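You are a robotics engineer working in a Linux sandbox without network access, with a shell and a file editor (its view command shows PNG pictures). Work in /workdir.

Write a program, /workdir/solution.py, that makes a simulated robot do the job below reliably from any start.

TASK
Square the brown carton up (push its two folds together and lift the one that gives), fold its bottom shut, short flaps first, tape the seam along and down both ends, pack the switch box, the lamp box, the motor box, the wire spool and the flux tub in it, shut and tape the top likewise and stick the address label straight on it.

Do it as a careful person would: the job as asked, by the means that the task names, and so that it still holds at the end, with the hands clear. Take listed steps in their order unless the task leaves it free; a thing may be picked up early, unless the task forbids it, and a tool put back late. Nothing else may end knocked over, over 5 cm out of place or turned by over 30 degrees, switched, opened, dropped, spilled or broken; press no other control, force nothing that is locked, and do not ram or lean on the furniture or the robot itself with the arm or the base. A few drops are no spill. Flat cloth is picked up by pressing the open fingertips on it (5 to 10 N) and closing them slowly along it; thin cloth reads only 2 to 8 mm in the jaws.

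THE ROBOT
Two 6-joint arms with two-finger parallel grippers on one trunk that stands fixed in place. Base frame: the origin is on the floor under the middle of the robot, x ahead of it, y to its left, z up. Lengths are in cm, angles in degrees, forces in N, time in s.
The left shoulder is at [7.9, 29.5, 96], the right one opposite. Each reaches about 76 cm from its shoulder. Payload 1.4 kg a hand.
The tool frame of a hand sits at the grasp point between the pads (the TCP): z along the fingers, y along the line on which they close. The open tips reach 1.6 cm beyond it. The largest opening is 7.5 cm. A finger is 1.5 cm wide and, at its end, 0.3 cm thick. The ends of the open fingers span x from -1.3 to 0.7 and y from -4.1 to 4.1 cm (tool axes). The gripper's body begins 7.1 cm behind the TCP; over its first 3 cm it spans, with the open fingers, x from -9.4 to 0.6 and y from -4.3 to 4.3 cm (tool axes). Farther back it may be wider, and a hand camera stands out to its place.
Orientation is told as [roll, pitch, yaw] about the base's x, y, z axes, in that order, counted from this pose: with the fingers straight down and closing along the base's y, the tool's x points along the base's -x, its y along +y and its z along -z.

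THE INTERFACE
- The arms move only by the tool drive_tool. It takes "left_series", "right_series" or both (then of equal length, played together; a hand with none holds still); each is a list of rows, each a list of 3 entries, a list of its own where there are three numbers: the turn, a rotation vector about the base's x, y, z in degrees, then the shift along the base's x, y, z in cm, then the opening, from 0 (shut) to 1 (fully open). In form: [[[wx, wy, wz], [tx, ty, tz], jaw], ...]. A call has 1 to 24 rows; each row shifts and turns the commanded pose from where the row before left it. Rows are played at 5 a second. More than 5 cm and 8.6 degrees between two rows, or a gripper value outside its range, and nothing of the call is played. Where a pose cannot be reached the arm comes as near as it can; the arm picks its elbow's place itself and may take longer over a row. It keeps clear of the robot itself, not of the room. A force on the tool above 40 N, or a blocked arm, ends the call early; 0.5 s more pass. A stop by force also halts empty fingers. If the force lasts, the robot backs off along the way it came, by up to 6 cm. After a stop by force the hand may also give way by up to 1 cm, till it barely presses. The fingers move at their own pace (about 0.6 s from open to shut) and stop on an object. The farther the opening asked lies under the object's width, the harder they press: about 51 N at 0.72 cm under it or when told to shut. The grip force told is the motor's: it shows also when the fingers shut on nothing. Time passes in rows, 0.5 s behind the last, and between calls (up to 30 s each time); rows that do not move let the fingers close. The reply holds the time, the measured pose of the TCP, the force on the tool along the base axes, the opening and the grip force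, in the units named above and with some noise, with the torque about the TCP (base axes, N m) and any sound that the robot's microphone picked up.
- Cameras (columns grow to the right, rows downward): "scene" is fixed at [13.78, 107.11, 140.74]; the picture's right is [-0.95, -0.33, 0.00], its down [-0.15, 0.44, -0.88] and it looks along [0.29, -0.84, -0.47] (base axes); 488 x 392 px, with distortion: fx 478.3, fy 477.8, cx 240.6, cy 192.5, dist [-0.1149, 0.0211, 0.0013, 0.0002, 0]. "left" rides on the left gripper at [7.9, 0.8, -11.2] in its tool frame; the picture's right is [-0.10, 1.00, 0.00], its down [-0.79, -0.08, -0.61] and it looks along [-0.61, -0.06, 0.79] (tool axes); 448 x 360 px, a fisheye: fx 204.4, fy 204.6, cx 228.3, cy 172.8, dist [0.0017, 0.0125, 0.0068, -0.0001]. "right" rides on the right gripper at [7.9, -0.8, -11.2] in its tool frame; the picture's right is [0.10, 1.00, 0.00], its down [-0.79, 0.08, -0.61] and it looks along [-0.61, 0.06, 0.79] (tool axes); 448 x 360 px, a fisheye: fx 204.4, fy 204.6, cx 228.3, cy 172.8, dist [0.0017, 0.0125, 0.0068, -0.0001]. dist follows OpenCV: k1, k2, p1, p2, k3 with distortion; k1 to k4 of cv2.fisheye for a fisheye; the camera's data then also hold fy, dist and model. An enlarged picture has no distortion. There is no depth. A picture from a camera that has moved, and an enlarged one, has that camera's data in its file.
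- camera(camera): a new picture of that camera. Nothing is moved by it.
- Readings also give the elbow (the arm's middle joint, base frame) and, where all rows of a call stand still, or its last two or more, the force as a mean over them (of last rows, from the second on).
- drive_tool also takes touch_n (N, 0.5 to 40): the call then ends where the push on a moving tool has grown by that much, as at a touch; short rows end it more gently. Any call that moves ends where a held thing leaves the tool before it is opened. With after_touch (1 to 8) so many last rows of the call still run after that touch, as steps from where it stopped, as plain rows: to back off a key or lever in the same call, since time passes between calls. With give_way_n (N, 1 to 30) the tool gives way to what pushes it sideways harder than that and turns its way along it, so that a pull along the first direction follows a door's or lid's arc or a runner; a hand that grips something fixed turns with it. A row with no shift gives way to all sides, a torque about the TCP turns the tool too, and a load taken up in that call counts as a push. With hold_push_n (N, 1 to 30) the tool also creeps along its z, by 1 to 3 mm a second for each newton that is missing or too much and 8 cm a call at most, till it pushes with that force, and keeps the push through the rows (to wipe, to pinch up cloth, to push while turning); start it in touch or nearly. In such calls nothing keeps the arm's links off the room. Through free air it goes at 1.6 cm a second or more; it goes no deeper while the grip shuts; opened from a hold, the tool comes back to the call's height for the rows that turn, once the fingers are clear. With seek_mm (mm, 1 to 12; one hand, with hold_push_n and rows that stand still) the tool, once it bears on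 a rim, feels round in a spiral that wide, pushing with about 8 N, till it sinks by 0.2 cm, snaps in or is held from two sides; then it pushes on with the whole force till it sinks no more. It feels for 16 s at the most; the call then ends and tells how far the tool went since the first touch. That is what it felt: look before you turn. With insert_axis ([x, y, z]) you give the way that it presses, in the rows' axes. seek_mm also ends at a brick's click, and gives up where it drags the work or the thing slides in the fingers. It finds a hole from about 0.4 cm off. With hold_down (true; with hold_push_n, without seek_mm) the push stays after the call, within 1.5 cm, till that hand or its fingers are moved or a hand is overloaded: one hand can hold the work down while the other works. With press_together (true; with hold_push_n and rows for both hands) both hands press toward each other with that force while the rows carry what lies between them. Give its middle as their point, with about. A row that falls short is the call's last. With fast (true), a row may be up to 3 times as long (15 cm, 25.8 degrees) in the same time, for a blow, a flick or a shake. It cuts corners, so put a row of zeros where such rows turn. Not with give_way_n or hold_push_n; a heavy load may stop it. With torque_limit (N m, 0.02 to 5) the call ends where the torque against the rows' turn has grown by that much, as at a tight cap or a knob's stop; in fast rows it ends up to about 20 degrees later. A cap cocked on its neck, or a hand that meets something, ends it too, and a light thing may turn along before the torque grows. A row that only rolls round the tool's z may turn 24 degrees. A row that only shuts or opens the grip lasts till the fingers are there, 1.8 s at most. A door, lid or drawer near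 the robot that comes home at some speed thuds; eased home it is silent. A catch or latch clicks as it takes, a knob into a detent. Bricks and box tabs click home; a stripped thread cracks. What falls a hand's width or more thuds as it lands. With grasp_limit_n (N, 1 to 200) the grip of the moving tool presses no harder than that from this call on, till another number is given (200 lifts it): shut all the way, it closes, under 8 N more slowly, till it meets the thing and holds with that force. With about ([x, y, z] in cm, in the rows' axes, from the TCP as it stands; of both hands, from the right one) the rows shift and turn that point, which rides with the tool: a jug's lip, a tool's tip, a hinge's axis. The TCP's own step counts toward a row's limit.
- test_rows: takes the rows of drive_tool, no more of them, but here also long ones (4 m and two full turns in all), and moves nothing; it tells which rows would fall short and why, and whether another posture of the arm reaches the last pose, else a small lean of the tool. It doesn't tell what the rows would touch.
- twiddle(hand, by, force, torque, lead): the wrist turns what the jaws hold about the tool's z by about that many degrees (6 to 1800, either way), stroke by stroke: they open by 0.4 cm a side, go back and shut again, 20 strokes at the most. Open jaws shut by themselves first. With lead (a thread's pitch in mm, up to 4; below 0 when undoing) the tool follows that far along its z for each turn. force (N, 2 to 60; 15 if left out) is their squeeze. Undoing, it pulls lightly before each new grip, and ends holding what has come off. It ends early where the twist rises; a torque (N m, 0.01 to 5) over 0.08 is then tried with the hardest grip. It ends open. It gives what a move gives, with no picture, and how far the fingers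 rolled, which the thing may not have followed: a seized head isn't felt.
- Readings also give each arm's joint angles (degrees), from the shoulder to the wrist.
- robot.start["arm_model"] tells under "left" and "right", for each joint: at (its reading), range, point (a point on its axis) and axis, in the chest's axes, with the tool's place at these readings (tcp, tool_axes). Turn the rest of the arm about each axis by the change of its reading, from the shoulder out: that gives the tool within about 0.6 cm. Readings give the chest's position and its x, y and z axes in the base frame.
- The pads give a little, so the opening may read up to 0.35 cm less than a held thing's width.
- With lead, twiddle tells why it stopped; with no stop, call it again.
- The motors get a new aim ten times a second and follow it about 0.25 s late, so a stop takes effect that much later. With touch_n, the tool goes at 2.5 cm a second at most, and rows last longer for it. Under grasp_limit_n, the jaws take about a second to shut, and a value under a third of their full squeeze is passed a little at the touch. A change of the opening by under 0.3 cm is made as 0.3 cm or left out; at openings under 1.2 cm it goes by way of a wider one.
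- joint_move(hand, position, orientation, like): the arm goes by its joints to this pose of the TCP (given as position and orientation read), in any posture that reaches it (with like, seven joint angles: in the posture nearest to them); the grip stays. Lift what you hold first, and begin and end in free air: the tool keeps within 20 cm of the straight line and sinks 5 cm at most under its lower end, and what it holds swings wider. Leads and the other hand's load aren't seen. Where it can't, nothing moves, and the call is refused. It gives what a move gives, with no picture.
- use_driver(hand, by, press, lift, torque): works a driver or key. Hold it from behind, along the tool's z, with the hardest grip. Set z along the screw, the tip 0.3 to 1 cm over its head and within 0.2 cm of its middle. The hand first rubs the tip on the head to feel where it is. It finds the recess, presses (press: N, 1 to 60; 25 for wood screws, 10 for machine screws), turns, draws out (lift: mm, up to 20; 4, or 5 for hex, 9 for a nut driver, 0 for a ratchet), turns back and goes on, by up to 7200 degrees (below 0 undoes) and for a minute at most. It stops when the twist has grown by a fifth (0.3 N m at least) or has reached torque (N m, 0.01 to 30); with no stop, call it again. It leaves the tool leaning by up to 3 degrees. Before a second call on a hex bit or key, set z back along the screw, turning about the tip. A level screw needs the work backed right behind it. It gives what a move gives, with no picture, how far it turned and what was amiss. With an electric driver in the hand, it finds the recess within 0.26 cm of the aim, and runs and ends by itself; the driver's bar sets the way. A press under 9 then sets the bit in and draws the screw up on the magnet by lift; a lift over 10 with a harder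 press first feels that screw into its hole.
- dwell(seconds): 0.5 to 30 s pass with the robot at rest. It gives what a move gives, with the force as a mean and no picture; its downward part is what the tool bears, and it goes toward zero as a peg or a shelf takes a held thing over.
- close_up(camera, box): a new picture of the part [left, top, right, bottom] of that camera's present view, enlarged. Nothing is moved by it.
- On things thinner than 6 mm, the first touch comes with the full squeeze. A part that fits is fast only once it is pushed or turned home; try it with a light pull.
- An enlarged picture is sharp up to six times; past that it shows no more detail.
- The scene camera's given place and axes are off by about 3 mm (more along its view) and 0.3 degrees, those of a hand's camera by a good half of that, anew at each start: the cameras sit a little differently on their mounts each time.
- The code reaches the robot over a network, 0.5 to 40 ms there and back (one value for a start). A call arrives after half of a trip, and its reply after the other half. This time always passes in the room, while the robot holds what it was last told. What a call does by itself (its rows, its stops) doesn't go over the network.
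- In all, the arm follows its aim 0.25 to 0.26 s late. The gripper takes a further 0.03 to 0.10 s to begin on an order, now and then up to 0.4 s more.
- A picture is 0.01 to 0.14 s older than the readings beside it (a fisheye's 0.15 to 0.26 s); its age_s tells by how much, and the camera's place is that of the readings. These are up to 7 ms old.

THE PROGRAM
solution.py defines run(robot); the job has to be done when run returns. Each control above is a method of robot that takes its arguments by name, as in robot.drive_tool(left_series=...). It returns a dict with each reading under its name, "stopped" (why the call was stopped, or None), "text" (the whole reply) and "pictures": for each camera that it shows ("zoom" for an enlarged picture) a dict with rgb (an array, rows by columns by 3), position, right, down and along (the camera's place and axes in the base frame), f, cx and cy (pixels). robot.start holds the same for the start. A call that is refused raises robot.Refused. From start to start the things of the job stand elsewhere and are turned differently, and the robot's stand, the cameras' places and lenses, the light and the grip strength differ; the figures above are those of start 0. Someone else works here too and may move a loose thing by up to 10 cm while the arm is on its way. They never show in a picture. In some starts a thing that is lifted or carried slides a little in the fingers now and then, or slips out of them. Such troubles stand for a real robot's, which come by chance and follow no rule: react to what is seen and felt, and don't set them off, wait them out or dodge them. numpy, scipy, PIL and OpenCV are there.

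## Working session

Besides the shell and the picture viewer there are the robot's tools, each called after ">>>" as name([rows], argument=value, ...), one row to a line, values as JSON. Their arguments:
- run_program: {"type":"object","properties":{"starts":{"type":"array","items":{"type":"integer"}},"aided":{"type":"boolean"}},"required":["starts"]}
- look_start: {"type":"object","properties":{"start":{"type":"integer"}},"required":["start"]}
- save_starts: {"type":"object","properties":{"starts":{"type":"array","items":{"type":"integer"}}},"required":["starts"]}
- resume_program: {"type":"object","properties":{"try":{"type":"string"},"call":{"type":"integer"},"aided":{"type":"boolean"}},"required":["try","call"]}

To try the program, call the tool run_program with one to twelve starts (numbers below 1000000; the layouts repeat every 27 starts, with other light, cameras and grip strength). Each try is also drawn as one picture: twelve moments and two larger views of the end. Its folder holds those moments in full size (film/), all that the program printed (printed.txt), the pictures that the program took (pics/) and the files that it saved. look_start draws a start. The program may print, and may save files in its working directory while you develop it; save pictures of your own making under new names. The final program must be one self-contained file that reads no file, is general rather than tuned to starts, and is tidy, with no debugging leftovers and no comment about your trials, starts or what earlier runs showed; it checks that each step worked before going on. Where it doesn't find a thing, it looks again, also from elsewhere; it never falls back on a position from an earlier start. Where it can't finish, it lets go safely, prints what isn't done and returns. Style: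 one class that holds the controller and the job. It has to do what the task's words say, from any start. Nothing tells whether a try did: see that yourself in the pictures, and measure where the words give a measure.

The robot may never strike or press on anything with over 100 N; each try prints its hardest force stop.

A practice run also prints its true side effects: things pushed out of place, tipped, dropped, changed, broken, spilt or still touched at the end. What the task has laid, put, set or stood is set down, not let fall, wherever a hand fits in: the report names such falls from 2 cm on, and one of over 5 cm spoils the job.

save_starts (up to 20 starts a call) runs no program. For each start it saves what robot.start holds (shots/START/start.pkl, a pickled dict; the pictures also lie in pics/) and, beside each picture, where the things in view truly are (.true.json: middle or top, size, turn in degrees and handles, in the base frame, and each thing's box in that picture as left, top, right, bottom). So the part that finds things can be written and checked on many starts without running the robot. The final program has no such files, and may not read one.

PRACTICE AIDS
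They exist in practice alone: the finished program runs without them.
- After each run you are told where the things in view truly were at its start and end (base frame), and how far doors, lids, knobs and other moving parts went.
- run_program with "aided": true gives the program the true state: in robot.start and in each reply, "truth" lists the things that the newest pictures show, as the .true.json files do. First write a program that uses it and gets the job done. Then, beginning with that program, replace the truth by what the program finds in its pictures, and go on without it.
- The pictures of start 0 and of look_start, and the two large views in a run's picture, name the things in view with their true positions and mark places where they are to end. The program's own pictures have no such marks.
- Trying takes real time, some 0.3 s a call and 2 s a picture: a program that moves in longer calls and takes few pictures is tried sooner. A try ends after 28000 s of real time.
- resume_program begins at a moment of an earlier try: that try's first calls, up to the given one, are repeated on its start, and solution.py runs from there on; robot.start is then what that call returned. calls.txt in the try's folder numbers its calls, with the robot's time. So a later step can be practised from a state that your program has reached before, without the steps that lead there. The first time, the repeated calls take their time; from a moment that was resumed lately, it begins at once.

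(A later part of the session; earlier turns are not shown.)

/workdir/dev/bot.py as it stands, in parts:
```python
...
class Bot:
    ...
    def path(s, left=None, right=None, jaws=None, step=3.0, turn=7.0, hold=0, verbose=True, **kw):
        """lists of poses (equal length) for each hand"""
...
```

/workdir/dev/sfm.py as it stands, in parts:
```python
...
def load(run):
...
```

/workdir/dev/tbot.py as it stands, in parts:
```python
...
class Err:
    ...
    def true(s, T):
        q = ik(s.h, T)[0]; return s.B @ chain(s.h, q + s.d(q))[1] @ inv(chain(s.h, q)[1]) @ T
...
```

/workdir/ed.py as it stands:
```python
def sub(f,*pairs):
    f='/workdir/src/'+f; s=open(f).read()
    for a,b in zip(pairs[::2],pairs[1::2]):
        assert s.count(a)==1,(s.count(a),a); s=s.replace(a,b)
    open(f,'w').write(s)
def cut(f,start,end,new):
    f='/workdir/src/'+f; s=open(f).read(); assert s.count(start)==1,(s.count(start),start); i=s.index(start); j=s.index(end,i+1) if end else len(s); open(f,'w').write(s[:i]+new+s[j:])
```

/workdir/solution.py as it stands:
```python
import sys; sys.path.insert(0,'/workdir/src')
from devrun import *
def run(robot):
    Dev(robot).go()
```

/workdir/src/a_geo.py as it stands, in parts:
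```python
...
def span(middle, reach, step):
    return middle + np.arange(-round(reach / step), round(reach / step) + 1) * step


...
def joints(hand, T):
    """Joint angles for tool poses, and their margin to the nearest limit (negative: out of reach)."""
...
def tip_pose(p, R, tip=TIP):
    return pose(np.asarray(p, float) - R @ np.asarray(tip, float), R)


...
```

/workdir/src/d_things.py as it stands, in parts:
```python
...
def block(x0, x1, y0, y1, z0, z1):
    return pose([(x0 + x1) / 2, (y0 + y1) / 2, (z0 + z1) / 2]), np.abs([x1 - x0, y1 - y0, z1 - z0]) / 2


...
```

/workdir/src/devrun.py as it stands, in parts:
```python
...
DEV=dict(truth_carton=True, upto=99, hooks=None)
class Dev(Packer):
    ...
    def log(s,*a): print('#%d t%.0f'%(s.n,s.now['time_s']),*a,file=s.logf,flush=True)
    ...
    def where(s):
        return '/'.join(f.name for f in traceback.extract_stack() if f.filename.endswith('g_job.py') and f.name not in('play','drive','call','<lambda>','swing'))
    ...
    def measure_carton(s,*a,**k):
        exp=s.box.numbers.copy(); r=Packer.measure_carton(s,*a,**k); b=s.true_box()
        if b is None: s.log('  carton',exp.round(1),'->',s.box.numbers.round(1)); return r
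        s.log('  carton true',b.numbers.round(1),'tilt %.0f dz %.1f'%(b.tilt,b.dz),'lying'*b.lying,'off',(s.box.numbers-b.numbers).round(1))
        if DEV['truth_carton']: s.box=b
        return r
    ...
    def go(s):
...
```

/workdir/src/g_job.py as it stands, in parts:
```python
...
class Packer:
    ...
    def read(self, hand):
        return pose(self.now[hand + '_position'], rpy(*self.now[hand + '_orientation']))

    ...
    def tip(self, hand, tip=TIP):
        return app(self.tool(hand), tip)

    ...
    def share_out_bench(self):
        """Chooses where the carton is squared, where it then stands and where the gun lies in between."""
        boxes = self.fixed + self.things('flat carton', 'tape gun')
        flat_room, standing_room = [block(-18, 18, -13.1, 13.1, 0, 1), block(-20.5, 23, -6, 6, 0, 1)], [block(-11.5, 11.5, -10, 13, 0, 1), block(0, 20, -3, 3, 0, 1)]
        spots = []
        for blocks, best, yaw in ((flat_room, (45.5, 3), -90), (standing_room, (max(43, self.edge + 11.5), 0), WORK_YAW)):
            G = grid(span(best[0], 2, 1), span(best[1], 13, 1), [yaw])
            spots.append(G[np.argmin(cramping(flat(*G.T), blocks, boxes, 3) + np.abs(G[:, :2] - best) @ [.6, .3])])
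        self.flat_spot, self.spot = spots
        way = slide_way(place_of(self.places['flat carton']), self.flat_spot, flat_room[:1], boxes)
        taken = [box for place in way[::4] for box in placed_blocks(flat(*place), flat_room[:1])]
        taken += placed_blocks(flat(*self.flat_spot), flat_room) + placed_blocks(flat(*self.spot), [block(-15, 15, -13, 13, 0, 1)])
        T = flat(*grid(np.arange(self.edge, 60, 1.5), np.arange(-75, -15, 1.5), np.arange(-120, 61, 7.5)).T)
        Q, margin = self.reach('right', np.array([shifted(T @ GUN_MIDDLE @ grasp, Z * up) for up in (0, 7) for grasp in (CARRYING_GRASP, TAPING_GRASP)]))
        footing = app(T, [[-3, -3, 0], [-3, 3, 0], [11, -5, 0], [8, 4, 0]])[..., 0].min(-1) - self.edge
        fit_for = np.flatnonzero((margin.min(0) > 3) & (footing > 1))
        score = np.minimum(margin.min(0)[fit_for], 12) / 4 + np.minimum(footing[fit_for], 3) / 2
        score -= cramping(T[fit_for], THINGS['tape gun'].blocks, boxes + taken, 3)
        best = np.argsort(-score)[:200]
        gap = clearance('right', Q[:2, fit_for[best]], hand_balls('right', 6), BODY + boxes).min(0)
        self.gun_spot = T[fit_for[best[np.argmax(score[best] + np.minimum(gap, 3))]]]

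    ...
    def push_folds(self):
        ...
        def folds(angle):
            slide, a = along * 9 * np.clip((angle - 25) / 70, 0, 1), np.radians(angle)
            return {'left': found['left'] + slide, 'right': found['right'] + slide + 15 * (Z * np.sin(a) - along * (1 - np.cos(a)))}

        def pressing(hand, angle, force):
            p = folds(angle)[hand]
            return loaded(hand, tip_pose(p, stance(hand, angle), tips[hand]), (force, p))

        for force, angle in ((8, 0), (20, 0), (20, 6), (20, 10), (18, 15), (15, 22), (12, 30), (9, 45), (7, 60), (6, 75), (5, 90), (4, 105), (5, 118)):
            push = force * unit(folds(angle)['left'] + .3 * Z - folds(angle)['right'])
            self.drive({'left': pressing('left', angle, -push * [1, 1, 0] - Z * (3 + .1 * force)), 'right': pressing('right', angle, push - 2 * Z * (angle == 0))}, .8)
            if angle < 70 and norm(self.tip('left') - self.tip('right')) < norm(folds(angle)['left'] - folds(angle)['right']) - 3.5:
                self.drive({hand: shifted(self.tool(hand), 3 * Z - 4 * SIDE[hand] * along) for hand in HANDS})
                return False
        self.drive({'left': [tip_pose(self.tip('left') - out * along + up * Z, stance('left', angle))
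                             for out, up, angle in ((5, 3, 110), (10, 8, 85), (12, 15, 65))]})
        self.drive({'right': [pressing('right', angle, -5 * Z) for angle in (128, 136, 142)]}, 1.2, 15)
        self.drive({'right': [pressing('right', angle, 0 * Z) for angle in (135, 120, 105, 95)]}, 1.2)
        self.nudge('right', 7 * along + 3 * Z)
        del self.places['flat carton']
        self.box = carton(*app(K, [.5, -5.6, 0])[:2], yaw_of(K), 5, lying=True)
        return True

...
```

View /workdir/runs/077_start1/film.png

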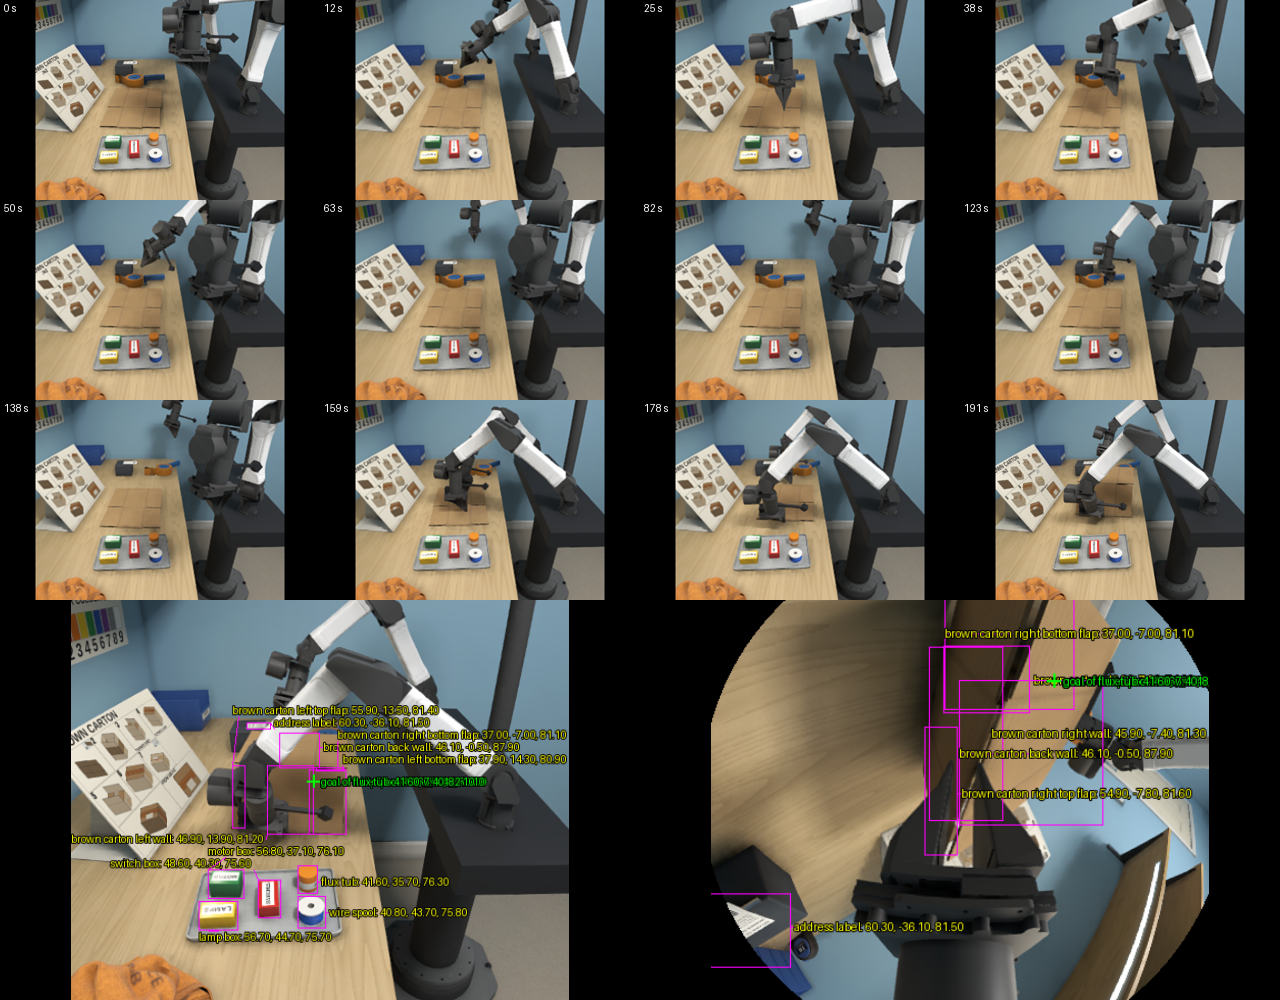

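```bash
cd /workdir; cat runs/027_start*/solution.py | head -70; cat runs/027_start*/printed.txt | cut -c1-220 | tail -30
```

```text
import sys; sys.path.insert(0,'/workdir/dev')
from tbot import *
def ang(b):
    t={t['name']:t for t in b.now['truth']}; w=[180-v['now'] if 'back' in k else v['now'] for k,v in t.items() if 'wall' in k]
    return '%.1f/%s'%(w[0] if w else -1,t.get('brown carton',{}).get('tilt'))
def run(robot):
    b=TBot(robot,1); b.see([42,8,76],50)
    gL,wL,gR,wR=26,0,22,1.5
    p,yaw=b.T('brown carton'); K=pose([p[0],p[1],74],rot(Z,yaw)); k=lambda *a: app(K,a)
    RL=rpy(-gL,0,yaw+90); RR=rpy(gR,0,yaw+90); oL=(-.15,-wL/2-.15,1.85); oR=(-.15,wR/2+.15,1.85)
    b.mv(left=tip(k(-11.8,0,4),RL,oL),right=tip(k(26.8,0,4),RR,oR),jaws={'left':wL/7.5,'right':wR/7.5},verbose=False)
    b.mv(left=[tip(k(-11.8,0,-.7),RL,oL),tip(k(-9.8,0,-.7),RL,oL)],right=[tip(k(26.8,0,-.5),RR,oR),tip(k(24.6,0,-.5),RR,oR)],step=.5,hold=1,verbose=False)
    PL=app(b.tat('left'),oL); PR=app(b.tat('right'),oR); e=K[:3,0]
    def push(F,th):
        t=np.radians(th); sh=e*np.clip((th-30)/60,0,1)*6; A=PL+sh; C=PR+sh-e*15*(1-np.cos(t))+Z*15*np.sin(t); u=unit(A+Z*.3-C)
        RL=rpy(-gL-np.clip(th-60,0,60)*.55,0,yaw+90); RR=rpy(gR+min(th,90)*.3,-min(th,90)*.15,yaw+90)
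        b.mv(left=loaded('left',tip(A,RL,oL),-u*F*[1,1,0]-Z*(3+.1*F),A),right=loaded('right',tip(C,RR,oR),u*F-Z*2*(th==0),C),step=.8,hold=0,verbose=False)
        print(F,th,ang(b),(app(b.tat('left'),oL)-A).round(1),(app(b.tat('right'),oR)-C).round(1),b.F('left'),b.F('right'),b.now['stopped'] or '')
    for F,th in ((8,0),(20,0),(20,6),(20,10),(18,15),(15,22),(12,30),(9,45),(7,60),(6,75),(5,90),(4,105),(5,118)): push(F,th)
    b.rel('left',[0,14,0],verbose=False); b.rel('left',[0,5,12],verbose=False); print(ang(b))
    def over(th,F=5):
        t=np.radians(th); C=PR+e*6-e*15*(1-np.cos(t))+Z*15*np.sin(t); RR=rpy(49-(th-118)*.3,-14,yaw+90)
        b.mv(right=loaded('right',tip(C,RR,oR),-Z*F,C),step=1.2,verbose=False); print(th,ang(b),(app(b.tat('right'),oR)-C).round(1),b.F('right'),b.now['stopped'] or '')
    for th in (128,138,148): over(th)
    b.see([42,8,76],50)
    for th in (135,120,105,95): over(th,0)
    b.rel('right',[0,-8,3],verbose=False); print(ang(b))
    for i in range(1): b.take(robot.dwell(seconds=5)); walls(b)
    b.cam('right'); b.see([42,8,76],50)
8 0 2.0/0 [-0.1 -0.2 -0. ] [-0.   0.2  0. ] [-1.4  7.8  3.2] [-7.2 -8.1  1.5] 
20 0 2.0/0 [-0.2 -0.6  0.1] [-0.1  0.6  0.2] [ 0.6 19.4  4.6] [ -4.7 -20.5   1.4] 
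20 6 7.4/0 [-0.2 -0.6  0.1] [-0.2  0.7  0.2] [ 0.4 18.7  4.1] [  7.8 -17.2  -0.7] 
20 10 12.4/0 [-0.2 -0.6  0. ] [-0.1  0.7  0.3] [-5.6 17.1  5.7] [  3.5 -16.5   2.1] 
18 15 16.2/0 [-0.2 -0.5  0.1] [0.1 0.6 0.1] [-4.3 14.1  5.6] [  8.2 -12.8   0.4] 
15 22 24.8/0 [-0.2 -0.4  0. ] [0.2 0.7 0.4] [-2.2 12.6  3.8] [ -3.8 -14.3   3.1] 
12 30 31.9/0 [-0.1 -0.3  0. ] [0.2 0.5 0.2] [ 3.7 13.2  2.4] [ 3.9 -9.2  1.8] 
9 45 45.8/0 [ 0.1  0.4 -0. ] [-0.3  0.9 -0.1] [ 0.9 11.3  5.5] [ 0.  -6.6  1.9] 
7 60 57.8/0 [ 0.3  0.9 -0. ] [-0.5  0.5 -0.5] [0.1 9.4 3.6] [ 3.8 -1.5  0.3] 
6 75 70.8/0 [0.4 1.1 0. ] [-0.3  0.2 -0.5] [-4.   6.3  6.8] [ 0.1 -3.3  0.7] 
5 90 83.3/1 [0.6 1.7 0.1] [-0.3  0.1 -0.1] [-0.2  6.8  6. ] [ 4.8 -1.8  1. ] 
4 105 100.9/1 [0.6 1.1 0.1] [-0.4  0.1  0.3] [0.5 5.7 5.5] [-2.4 -3.   2.1] 
5 118 116.6/1 [0.5 0.6 0.2] [-0.4  0.4  0.3] [-3.   2.1  5.1] [-0.1 -0.6  2.6] 
UNREACHABLE left [42.96 42.09 85.95] [-57.24  -1.08   1.65] [-33.  78.  27. 113.  43. -49.] -25.1
   SHORT ['left hand out of reach, approached as far as the arm can: row 2 (row 2: joint 4 at its end (1 is at the shoulder); short by 1.0 cm and 0.0 degrees)']
115.6/0
128 124.7/0 [-0.1 -0.   0.4] [-2.   0.   4.9] 
138 135.0/0 [-0.1  0.1  0.5] [-3.7 -1.6  4.2] 
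148 135.0/0 [ 0.1 -0.1  2.5] [-2.2 -4.8 10.4] 
135 130.1/0 [0.1 0.8 1. ] [-2.6  0.6  0.1] 
120 114.3/0 [0.2 0.4 0.8] [2.5 1.9 1. ] 
105 98.8/0 [0.1 0.2 0.4] [ 3.2  2.5 -0.6] 
95 88.3/0 [0.1 0.1 0.2] [ 1.5  1.2 -0.8] 
84.8/0
   carton [44.5, 13.2, 74.2] -89.0 0 bw=95.2 lbf=0.0 ltf=0.0 lw=84.8 rbf=0.0 rtf=0.0 rw=84.8
```

```bash
cd /workdir; python - <<'E'
from ed import *
sub('devrun.py',"'lying'*b.lying","'lying' if b.lying else ''")
s=open('src/devrun.py').read()
s+='''
def trace(*names):
    def hook(s,ways):
        w=s.where()
        if not any(w.endswith(n) or n+'/' in w for n in names): return
        c=s.fresh.get('brown carton',{}); a=[180-v['now'] if 'back' in k else v['now'] for k,v in s.fresh.items() if k.endswith('wall')]
        s.log('   ',w.split('/')[-1],'wall %.0f'%(a[0] if a else -1),np.round(c.get('centre',[]),1),c.get('tilt'),*['%s %s lag %s F %s'%(h[0],s.tip(h).round(1),(s.tip(h)-app(np.reshape(ways[h],(-1,4,4))[-1],TIP)).round(1),np.round(s.now[h+'_contact_force'])) for h in ways])
    DEV['hooks']=hook
'''
open('src/devrun.py','w').write(s)
E
cat > solution.py <<'E'
import sys; sys.path.insert(0,'/workdir/src')
from devrun import *
def run(robot):
    trace('push_folds'); DEV['upto']=3
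    Dev(robot).go()
E
```

```text
(no output)
```

>>> resume_program(try="077_start1", call=72, aided=true)

```text
start 1: the program ran to its end; ended at 191 s after 28 calls; force stops 1, the hardest at 40 N; side effects: parcel right is still touched; parcel back is still touched; parcel left is still touched; picture: runs/078_start1/film.png
truly, at the start (base frame, cm): brown carton middle [52.3, 15.6, 74.2], turned -91.0 degrees; switch box middle [48.6, 40.3, 75.6], turned -82.0 degrees; brown carton inside top [47.3, 15.6, 81.8], turned -91.0 degrees; lamp box middle [56.7, 44.7, 75.7], turned 7.0 degrees; motor box middle [56.8, 37.1, 76.1], turned 2.0 degrees; wire spool middle [40.8, 43.7, 75.8], turned 95.0 degrees; flux tub middle [41.6, 35.7, 76.3], turned -85.0 degrees; address label middle [60.3, -36.1, 81.5], turned -87.0 degrees; brown carton back bottom flap middle [42.8, 0.7, 75.1], turned to 0.0 degrees (shut 90.0, open 0.0); brown carton front bottom flap middle [42.9, 15.7, 74.2], turned to 0.0 degrees (shut 90.0, open 0.0); brown carton left bottom flap middle [43.3, 18.7, 74.8], turned to 0.0 degrees (shut 90.0, open 0.0); brown carton back wall middle [52.1, 0.6, 75.1], turned to 178.0 degrees (shut 90.0, open 0.0); brown carton left wall middle [52.3, 18.6, 74.8], turned to 2.0 degrees (shut 90.0, open 0.0); order tray middle [49.1, 40.3, 74.6], turned -85.0 degrees; blue tape gun middle [51.7, -18.1, 76.9], turned 11.0 degrees; brown carton back top flap middle [61.5, 0.5, 75.1], turned to 0.0 degrees (shut 90.0, open 0.0)
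truly, at the end (base frame, cm): brown carton middle [46.6, 7.1, 74.8], turned -94.0 degrees; switch box middle [48.6, 40.3, 75.6], turned -82.0 degrees; brown carton inside top [41.6, 7.8, 82.4], turned -94.0 degrees; lamp box middle [56.7, 44.7, 75.7], turned 7.0 degrees; motor box middle [56.8, 37.1, 76.1], turned 2.0 degrees; wire spool middle [40.8, 43.7, 75.8], turned 95.0 degrees; flux tub middle [41.6, 35.7, 76.3], turned -85.0 degrees; address label middle [60.3, -36.1, 81.5], turned -87.0 degrees; brown carton left wall middle [46.9, 13.8, 80.9], turned to 54.6 degrees (shut 90.0, open 0.0); brown carton right wall middle [45.6, -7.5, 81.8], turned to 54.6 degrees (shut 90.0, open 0.0); brown carton left top flap middle [55.9, 13.2, 81.0], turned to 0.0 degrees (shut 90.0, open 0.0); brown carton left bottom flap middle [38.0, 14.3, 80.8], turned to 0.0 degrees (shut 90.0, open 0.0); brown carton back wall middle [45.9, -0.9, 87.9], turned to 125.4 degrees (shut 90.0, open 0.0); brown carton right bottom flap middle [36.6, -6.9, 81.7], turned to 0.0 degrees (shut 90.0, open 0.0); brown carton right top flap middle [54.6, -8.0, 81.9], turned to -0.0 degrees (shut 90.0, open 0.0); brown carton front top flap middle [56.0, 6.5, 75.0], turned to 0.1 degrees (shut 90.0, open 0.0)
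truly, parts that move: brown carton back bottom flap turns from 90 (shut) to 0 (open) degrees: 0 at the start, 0 to 0 on the way, 0 at the end; brown carton front bottom flap turns from 90 (shut) to 0 (open) degrees: 0 at the start, 0 to 0.3 on the way, 0.3 at the end; brown carton left bottom flap turns from 90 (shut) to 0 (open) degrees: 0 at the start, 0 to 0 on the way, 0 at the end; brown carton back wall turns from 90 (shut) to 0 (open) degrees: 178 at the start, 125.4 to 178 on the way, 125.4 at the end; brown carton left wall turns from 90 (shut) to 0 (open) degrees: 2 at the start, 2 to 54.6 on the way, 54.6 at the end; brown carton back top flap turns from 90 (shut) to 0 (open) degrees: 0 at the start, 0 to 0 on the way, 0 at the end; brown carton left top flap turns from 90 (shut) to 0 (open) degrees: 0 at the start, 0 to 0 on the way, 0 at the end; brown carton front top flap turns from 90 (shut) to 0 (open) degrees: 0 at the start, 0 to 0.1 on the way, 0.1 at the end
FAILED 2 RuntimeError('an arm was stopped: stopped in row 2 (left hand): the force on the tool passed its lim
```

```bash
cd /workdir; cut -c1-200 runs/078_start1/log.txt | head -24
```

```text
#0 t136 resume (np.float64(0.04236067977499816), '/workdir/runs/077_start1/state_02.pkl')
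#0 t136 == 2 squaring the carton real 0 cpu 0
#3 t142   found flat carton [ 52.1   7.8 -90.4] off [ 0.3 -0.   0.1] 0.6 1.05
#14 t167   found flat carton [ 45.4   2.8 -92.5] off [-0.  0.  0.] 0.5 1.07
#17 t178     push_folds wall 2 [45.8 10.3 74.2] 0 l [46.7 21.3 73.9] lag [0.5 1.1 0.6] F [1. 2. 4.] r [ 45.  -16.9  74.2] lag [ 0.4 -1.7  1.2] F [-1. -4.  6.]
#18 t179     push_folds wall 2 [45.8 10.1 74.2] 0 l [46.6 20.3 74. ] lag [0.9 2.4 0.1] F [4. 5. 1.] r [ 45.  -15.9  74.3] lag [ 0.  -2.6 -0.6] F [-4. -6.  1.]
#19 t181     push_folds wall 2 [45.8 10.2 74.2] 0 l [46.5 19.9 74. ] lag [ 2.1  7.3 -1.8] F [ 0. 16.  3.] r [ 45.1 -15.5  74.5] lag [ 0.4 -7.6 -3.1] F [  2. -16.   0.]
#20 t182     push_folds wall 8 [45.8 10.2 74.2] 0 l [46.5 19.9 74. ] lag [ 2.1  7.3 -1.8] F [-0. 16.  4.] r [ 45.  -15.3  76. ] lag [ 0.5 -7.5 -3.5] F [ -3. -16.   2.]
#21 t184     push_folds wall 12 [45.8 10.2 74.2] 0 l [46.5 19.9 74. ] lag [ 2.1  7.3 -1.8] F [ 0. 16.  4.] r [ 45.1 -15.2  77.1] lag [ 0.7 -7.3 -3.3] F [  1. -14.   0.]
#22 t184     push_folds wall 16 [45.8 10.1 74.2] 0 l [46.5 19.9 74. ] lag [ 1.8  6.5 -1.4] F [ 2. 14.  3.] r [ 45.2 -15.   78.1] lag [ 0.8 -6.3 -2.9] F [  2. -14.   1.]
#23 t185     push_folds wall 23 [45.8 10.1 74.2] 0 l [46.6 20.1 74. ] lag [ 1.5  5.2 -0.9] F [ 6. 13.  2.] r [ 45.2 -14.4  79.8] lag [ 0.8 -4.7 -2. ] F [  2. -10.   0.]
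#24 t186     push_folds wall 28 [45.7 10.1 74.4] 1 l [46.5 20.  74. ] lag [ 1.2  4.5 -0.5] F [-6. 11.  5.] r [ 45.  -14.   81.5] lag [ 0.6 -3.1 -1.5] F [ 2. -5.  0.]
#25 t188     push_folds wall 30 [45.8  9.3 75.1] 5 l [46.7 19.3 73.9] lag [ 1.   4.2 -0.1] F [-4.  9.  6.] r [ 44.7 -13.7  84.4] lag [ 0.3 -1.7 -0.8] F [-2. -4. -1.]
#26 t189     push_folds wall 31 [45.9  8.9 75.8] 9 l [46.8 18.8 73.9] lag [1.  4.6 0.2] F [-5. 11.  8.] r [ 44.9 -13.5  86.5] lag [ 0.4 -1.6 -0.5] F [ 6. -4.  1.]
#27 t190     push_folds wall 41 [46.2  8.1 75.5] 7 l [47.1 18.  74. ] lag [1.4 4.9 0.5] F [ 3. 10.  2.] r [ 45.3 -12.6  87.6] lag [ 0.7 -1.8 -0.4] F [ 0. -4.  1.]
#28 t191   ! play square_up/push_folds stopped in row 2 (left hand): the force on the tool passed its limit at 40 N (the readings are from after the stop); the commanded pose is now the measured one
#28 t191 FAILED squaring the carton  r=Packer.drive(s,ways,*a,**k)
  File "/workdir/src/g_job.py", line 147, in drive
    self.play({hand: [reading_for(hand, T, self.error[hand]) for T in np.reshape(way, (-1, 4, 4))] for hand, way in ways.items()}, step, rest)
    ~~~~~~~~~^^^^^^^^^^^^^^^^^^^^^^^^^^^^^^^^^^^^^^^^^^^^^^^^^^^^^^^^^^^^^^^^^^^^^^^^^^^^^^^^^^^^^^^^^^^^^^^^^^^^^^^^^^^^^^^^^^^^^^^^^^^^^^^^^
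  File "/workdir/src/g_job.py", line 143, in play
    raise RuntimeError('an arm was stopped: %s' % (reply['stopped'] or 'out of reach'))
RuntimeError: an arm was stopped: stopped in row 2 (left hand): the force on the tool passed its limit at 40 N (the readings are from after the stop); the commanded pose is now the measured one
```

```bash
cd /workdir; ls runs/078_start1/pics | head -20; ls runs/078_start1/film; cat mont.py; python - <<'E'
import sys; sys.path.insert(0,'src')
from lib import *
for y in (18,16,13,10,7):
  for r in (-26,-34,-42,-50,-58):
    T=tip_pose([47,y,74],rpy(r,0,-2)); q,m=joints('left',T); print(y,r,q.round(),m.round(),end=' | ')
  print()
E
```

```text
093_left.json
093_left.png
107_left.json
107_left.png
00_0s.png
01_12s.png
02_25s.png
03_38s.png
04_50s.png
05_63s.png
06_82s.png
07_123s.png
08_139s.png
09_158s.png
10_178s.png
11_191s.png
import sys,glob
from PIL import Image, ImageDraw
def mont(fs,cols=3,out='/workdir/m.png',scale=1.0,label=True):
    ims=[Image.open(f).convert('RGB') for f in fs]
    if scale!=1: ims=[i.resize((int(i.size[0]*scale),int(i.size[1]*scale)),Image.LANCZOS) for i in ims]
    W=max(i.size[0] for i in ims);H=max(i.size[1] for i in ims)
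    cols=min(cols,len(ims))
    m=Image.new('RGB',(W*cols,H*((len(ims)+cols-1)//cols)))
    for k,im in enumerate(ims):
        if label: ImageDraw.Draw(im).text((2,2),fs[k].split('/')[-1][:-4],fill=(255,255,0))
        m.paste(im,((k%cols)*W,(k//cols)*H))
    m.save(out)
if __name__=='__main__':
    cols=int(sys.argv[1]); sc=float(sys.argv[2])
    mont(sys.argv[3:],cols,scale=sc)
18 -26 [ 5. 56. 79. 44. 64.  3.] 32.0 | 18 -34 [ 2. 58. 78. 44. 56.  0.] 32.0 | 18 -42 [-0. 60. 77. 45. 48. -3.] 31.0 | 18 -50 [-2. 64. 74. 47. 40. -7.] 28.0 | 18 -58 [ -4.  69.  70.  51.  33. -12.] 25.0 | 
16 -26 [ 8. 56. 78. 43. 64.  6.] 32.0 | 16 -34 [ 5. 57. 79. 42. 56.  3.] 32.0 | 16 -42 [ 2. 60. 78. 42. 48.  0.] 32.0 | 16 -50 [ 0. 63. 76. 43. 40. -3.] 30.0 | 16 -58 [-2. 67. 73. 46. 32. -7.] 27.0 | 
13 -26 [11. 56. 77. 42. 64. 10.] 31.0 | 13 -34 [ 9. 57. 79. 39. 56.  8.] 32.0 | 13 -42 [ 6. 59. 79. 38. 48.  5.] 33.0 | 13 -50 [ 4. 62. 78. 37. 40.  3.] 32.0 | 13 -58 [ 2. 66. 76. 38. 32. -0.] 30.0 | 
10 -26 [15. 57. 75. 41. 65. 14.] 29.0 | 10 -34 [12. 58. 78. 38. 57. 12.] 31.0 | 10 -42 [10. 59. 79. 35. 48. 10.] 33.0 | 10 -50 [ 7. 62. 79. 32. 40.  8.] 33.0 | 10 -58 [ 6. 65. 79. 31. 32.  7.] 30.0 | 
7 -26 [18. 59. 72. 41. 65. 18.] 27.0 | 7 -34 [16. 59. 76. 36. 57. 16.] 30.0 | 7 -42 [13. 60. 78. 32. 49. 15.] 32.0 | 7 -50 [11. 62. 80. 28. 41. 14.] 33.0 | 7 -58 [ 9. 64. 80. 24. 33. 14.] 31.0 | 
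```

```bash
cd /workdir; ls shots | wc -l; python - <<'E'
import json,glob,numpy as np
for n in range(27):
    t={}
    for f in glob.glob('shots/%d/**/*.true.json'%n,recursive=True):
        d=json.load(open(f)); d=d if isinstance(d,list) else d.get('things',d)
        for x in d: t[x['name']]=x
    g=lambda k:('%5.1f %5.1f %4.0f'%(*t[k]['centre'][:2],t[k].get('yaw',0)) if k in t else '-')
    it=[t[k]['centre'] for k in('switch box','lamp box','motor box','wire spool','flux tub') if k in t]
    print(n,'tray',g('order tray'),'| item ymin %.0f'%min(i[1] for i in it),'| carton',g('brown carton'),'| gun',g('blue tape gun'),'| label',g('address label'))
E
```

```text
27
0 tray  53.4  26.2  -88 | item ymin 22 | carton  52.1   1.3 -116 | gun - | label  52.0 -51.2  -97
1 tray  49.1  40.3  -85 | item ymin 36 | carton  52.3  15.6  -91 | gun  51.7 -18.1   11 | label  60.3 -36.1  -87
2 tray  41.3  46.6  107 | item ymin 41 | carton  46.4  21.2  -77 | gun  47.9 -14.2    0 | label  49.0 -30.8  -85
3 tray - | item ymin 36 | carton  50.7  14.8  -77 | gun  48.5 -19.4   13 | label  48.9 -37.3 -108
4 tray - | item ymin 28 | carton  43.4   7.3  -98 | gun - | label  46.7 -44.9  -87
5 tray - | item ymin 26 | carton  40.9   3.3    8 | gun - | label  49.4 -48.6  -75
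6 tray  49.2  37.0  -98 | item ymin 32 | carton  50.3  11.3  -59 | gun  52.1 -26.4    1 | label  47.1 -41.5 -119
7 tray - | item ymin 22 | carton  39.2   3.6 -106 | gun - | label  48.1 -51.5  -92
8 tray  39.5  41.3  -90 | item ymin 37 | carton  40.2  18.9  -78 | gun  38.0 -14.3   -4 | label  40.6 -37.5  -69
9 tray - | item ymin 32 | carton  52.2  11.0  -93 | gun  54.9 -21.8   -3 | label  54.4 -43.1  -57
10 tray - | item ymin 37 | carton  53.0  18.3 -102 | gun  53.5 -16.4    8 | label  57.9 -36.4  -71
11 tray - | item ymin 37 | carton  52.1  18.1 -100 | gun  52.7 -15.5    5 | label  50.0 -39.2  -68
12 tray  50.0  40.5  -90 | item ymin 36 | carton  48.1  15.9  -91 | gun  48.9 -16.9    1 | label  57.8 -33.7  -87
13 tray - | item ymin 42 | carton  54.3  24.0  -96 | gun  52.5 -12.0    8 | label  54.1 -31.6  -70
14 tray  40.0  35.5  -90 | item ymin 32 | carton  41.3  12.8  -93 | gun  39.5 -21.9    0 | label  41.8 -44.1  -65
15 tray  43.0  41.8  171 | item ymin 33 | carton  53.3  16.2  -87 | gun  53.3 -16.5    4 | label  52.5 -38.1  -73
16 tray  48.7  35.8  -84 | item ymin 31 | carton - | gun  49.8 -27.4    2 | label  55.0 -42.1 -103
17 tray  40.0  35.5  -90 | item ymin 32 | carton  40.2  13.4  -90 | gun  39.5 -20.8    4 | label  45.4 -39.9 -118
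18 tray  53.6  36.5  -90 | item ymin 32 | carton  53.4  14.7 -100 | gun - | label  57.1 -40.6 -101
19 tray  45.0  40.5  -90 | item ymin 36 | carton - | gun  41.9 -16.2    0 | label  48.4 -33.4  -90
20 tray - | item ymin 26 | carton  42.2   5.7  -92 | gun - | label  43.7 -46.0 -113
21 tray  43.3  50.2   -1 | item ymin 42 | carton  52.6  23.8  -74 | gun  48.3 -10.7    7 | label  55.0 -29.8 -109
22 tray  55.0  40.5  -90 | item ymin 36 | carton  52.1  16.1  -88 | gun  55.1 -18.0    7 | label  63.9 -36.3 -100
23 tray  50.0  45.5  -90 | item ymin 42 | carton  47.7  24.4  -90 | gun  52.2 -11.3   17 | label  60.5 -29.7 -123
24 tray - | item ymin 38 | carton  52.9  17.7  -95 | gun  48.9 -18.9    1 | label  60.6 -36.8  -85
25 tray  46.4  44.8  -76 | item ymin 39 | carton  47.0  21.5  -90 | gun  48.1 -11.0    4 | label  47.9 -33.8  -64
26 tray - | item ymin 33 | carton  53.1  13.4 -100 | gun  49.9 -22.2   14 | label  58.7 -40.4  -93
```

```bash
cd /workdir; export OMP_NUM_THREADS=1 OPENBLAS_NUM_THREADS=1; python - <<'E'
from ed import *
sub('g_job.py',"block(-20.5, 23, -6, 6, 0, 1)","block(-28, 23, -6, 6, 0, 1)",
"((flat_room, (45.5, 3), -90)","((flat_room, (45.5, 0), -90)",
"span(best[1], 13, 1)","span(best[1], 16, 1)",
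"""            slide, a = along * 9 * np.clip((angle - 25) / 70, 0, 1), np.radians(angle)
            return {'left': found['left'] + slide, 'right': found['right'] + slide + 15 * (Z * np.sin(a) - along * (1 - np.cos(a)))}
""","""            a = np.radians(angle)
            return {'left': found['left'], 'right': found['right'] + 15 * (Z * np.sin(a) - along * (1 - np.cos(a)))}
""","app(K, [.5, -5.6, 0])","app(K, [-7.3, -5.6, 0])",
"(15, 22), (12, 30), (9, 45), (7, 60), (6, 75)","(16, 22), (14, 30), (11, 45), (9, 60), (7, 75)")
E
cat fake.py | head -50; for n in 7 13; do python fake.py $n > /dev/null 2>&1 & done; wait; grep -h "spots\|beyond\|FAILED\|done" /tmp/fake_start{7,13}/log.txt
```

```text
"""kinematic stand-in for the robot, to catch slips of the pen"""
import sys; sys.path.insert(0,'/workdir/src')
from devrun import *
import lib
n=int(sys.argv[1]); os.makedirs('/tmp/fake_start%d'%n,exist_ok=True); os.chdir('/tmp/fake_start%d'%n)
V,truth=balanced(n); found={**pickle.load(open('/workdir/found0.pkl','rb')),**pickle.load(open('/workdir/found1.pkl','rb'))}[n]
lib.loaded=lambda h,T,*l: T
class Fake:
    def __init__(s): s.T={h:tool_at(h,REST) for h in HANDS}; s.w={h:0 for h in HANDS}; s.t=0; s.start=s.reply()
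    def reply(s):
        r=dict(time_s=s.t,stopped=None,text='snap')
        for h in HANDS: r[h+'_position']=s.T[h][:3,3]; r[h+'_orientation']=Rotation.from_matrix(s.T[h][:3,:3]@DOWN).as_euler('xyz',degrees=True); r[h+'_width']=s.w[h]
        return r
    def drive_tool(s,**k):
        for h in HANDS:
            for w,t,j in k.get(h+'_series',[]):
                assert norm(w)<8.6 and norm(t)<5 and 0<=j<=1
                s.T[h]=pose(s.T[h][:3,3]+t,rmat(w)@s.T[h][:3,:3]); s.w[h]=max(j*7.5,getattr(s,'obj',{}).get(h,0))
        s.t+=.5+.2*max(len(k.get(h+'_series',[])) for h in HANDS); return s.reply()
class FDev(Dev):
    def see(s,h): s.pics=getattr(s,'pics',0)+1
    def find(s,name,hand): s.look(hand,app(s.places[name],Z*THINGS[name].level),22+.6*norm(THINGS[name].lines[:,:2]).max()); return s.places[name]
    def still_there(s,name,hand): s.robot.obj={hand:2.6 if name=='tape gun' else s.plan_pick(name)[2]}; return True
    def grip(s,h,j,**k):
        Dev.grip(s,h,j,**k); 
        if j>0: s.robot.obj={}
    def survey(s):
        s.error=pickle.load(open('/workdir/runs/076_start%d/err.pkl'%n,'rb')); s.mount={v.hand:v.mount for v in V}; s.edge,end=bench_edges(V); s.fixed=[block(-50,150,end-20,end,0,200)]
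        s.places={k:found[k] if k=='board' else true_pose(truth,k) for k in THINGS}; s.fixed.append(block(s.edge,120,s.places['tray'][1,3]+19,120,74,83)); s.gun_home=s.places['tape gun']; s.share_out_bench()
    def push_folds(s):
        tip=s.tip; s.tip=lambda h,t=TIP: tip(h,t)+[0,SIDE[h]*.9,0]; r=Dev.push_folds(s); del s.tip; return r
    def drive(s,ways,*a,**k):
        Dev.drive(s,ways,*a,**k)
        for h in ways:
            B=s.balls(h); B=B[(B[:,2]<-1)|(np.arange(len(B))>=len(B)-len(s.load[h]))]; Q=joints(h,np.reshape(ways[h],(-1,4,4)))[0]
            g=clearance(h,Q,B,BODY+s.fixed+s.things('flat carton','tape gun','label',*(SLOTS if 'pack' in s.where() else []),'tray'),None).min(); o=ball_gap(*s.arm(h),*s.arm(OTHER[h]))
            if g<.8 or o<1: s.log('  close',h,s.where(),'%.1f other %.1f'%(g,o))
d=FDev(Fake()); d.go(); print('pics',d.pics); print(open('log.txt').read() if len(sys.argv)>2 else '')
#0 t0   spots [ 45.5 -14.  -90. ] [ 42.  -3. -35.] [ 28.1 -63.   22.5] edge 17.6
#374 t727 == done real 19 cpu 18
#0 t0   spots [ 45.5   0.  -90. ] [ 44.3   0.  -35. ] [ 40.3 -37.5 -75. ] edge 32.8
#372 t717 == done real 17 cpu 17
```

```bash
cd /workdir; cat > solution.py <<'E'
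import sys; sys.path.insert(0,'/workdir/src')
from devrun import *
def run(robot):
    trace('push_folds')
    Dev(robot).go()
E
cat > lg.sh <<'E'
#!/bin/bash
# lg.sh run [from-stage]
for d in runs/$1_start*; do echo "--- $d"; awk -v s="${2:-0}" '/== [0-9]+ /{on=($4>=s)} on||s==0' $d/log.txt | grep -v "^ \|^Runtime\|^$" | sed 's/(the readings are.*//' | cut -c1-${3:-175}; done
E
chmod +x lg.sh
```

```text
(no output)
```

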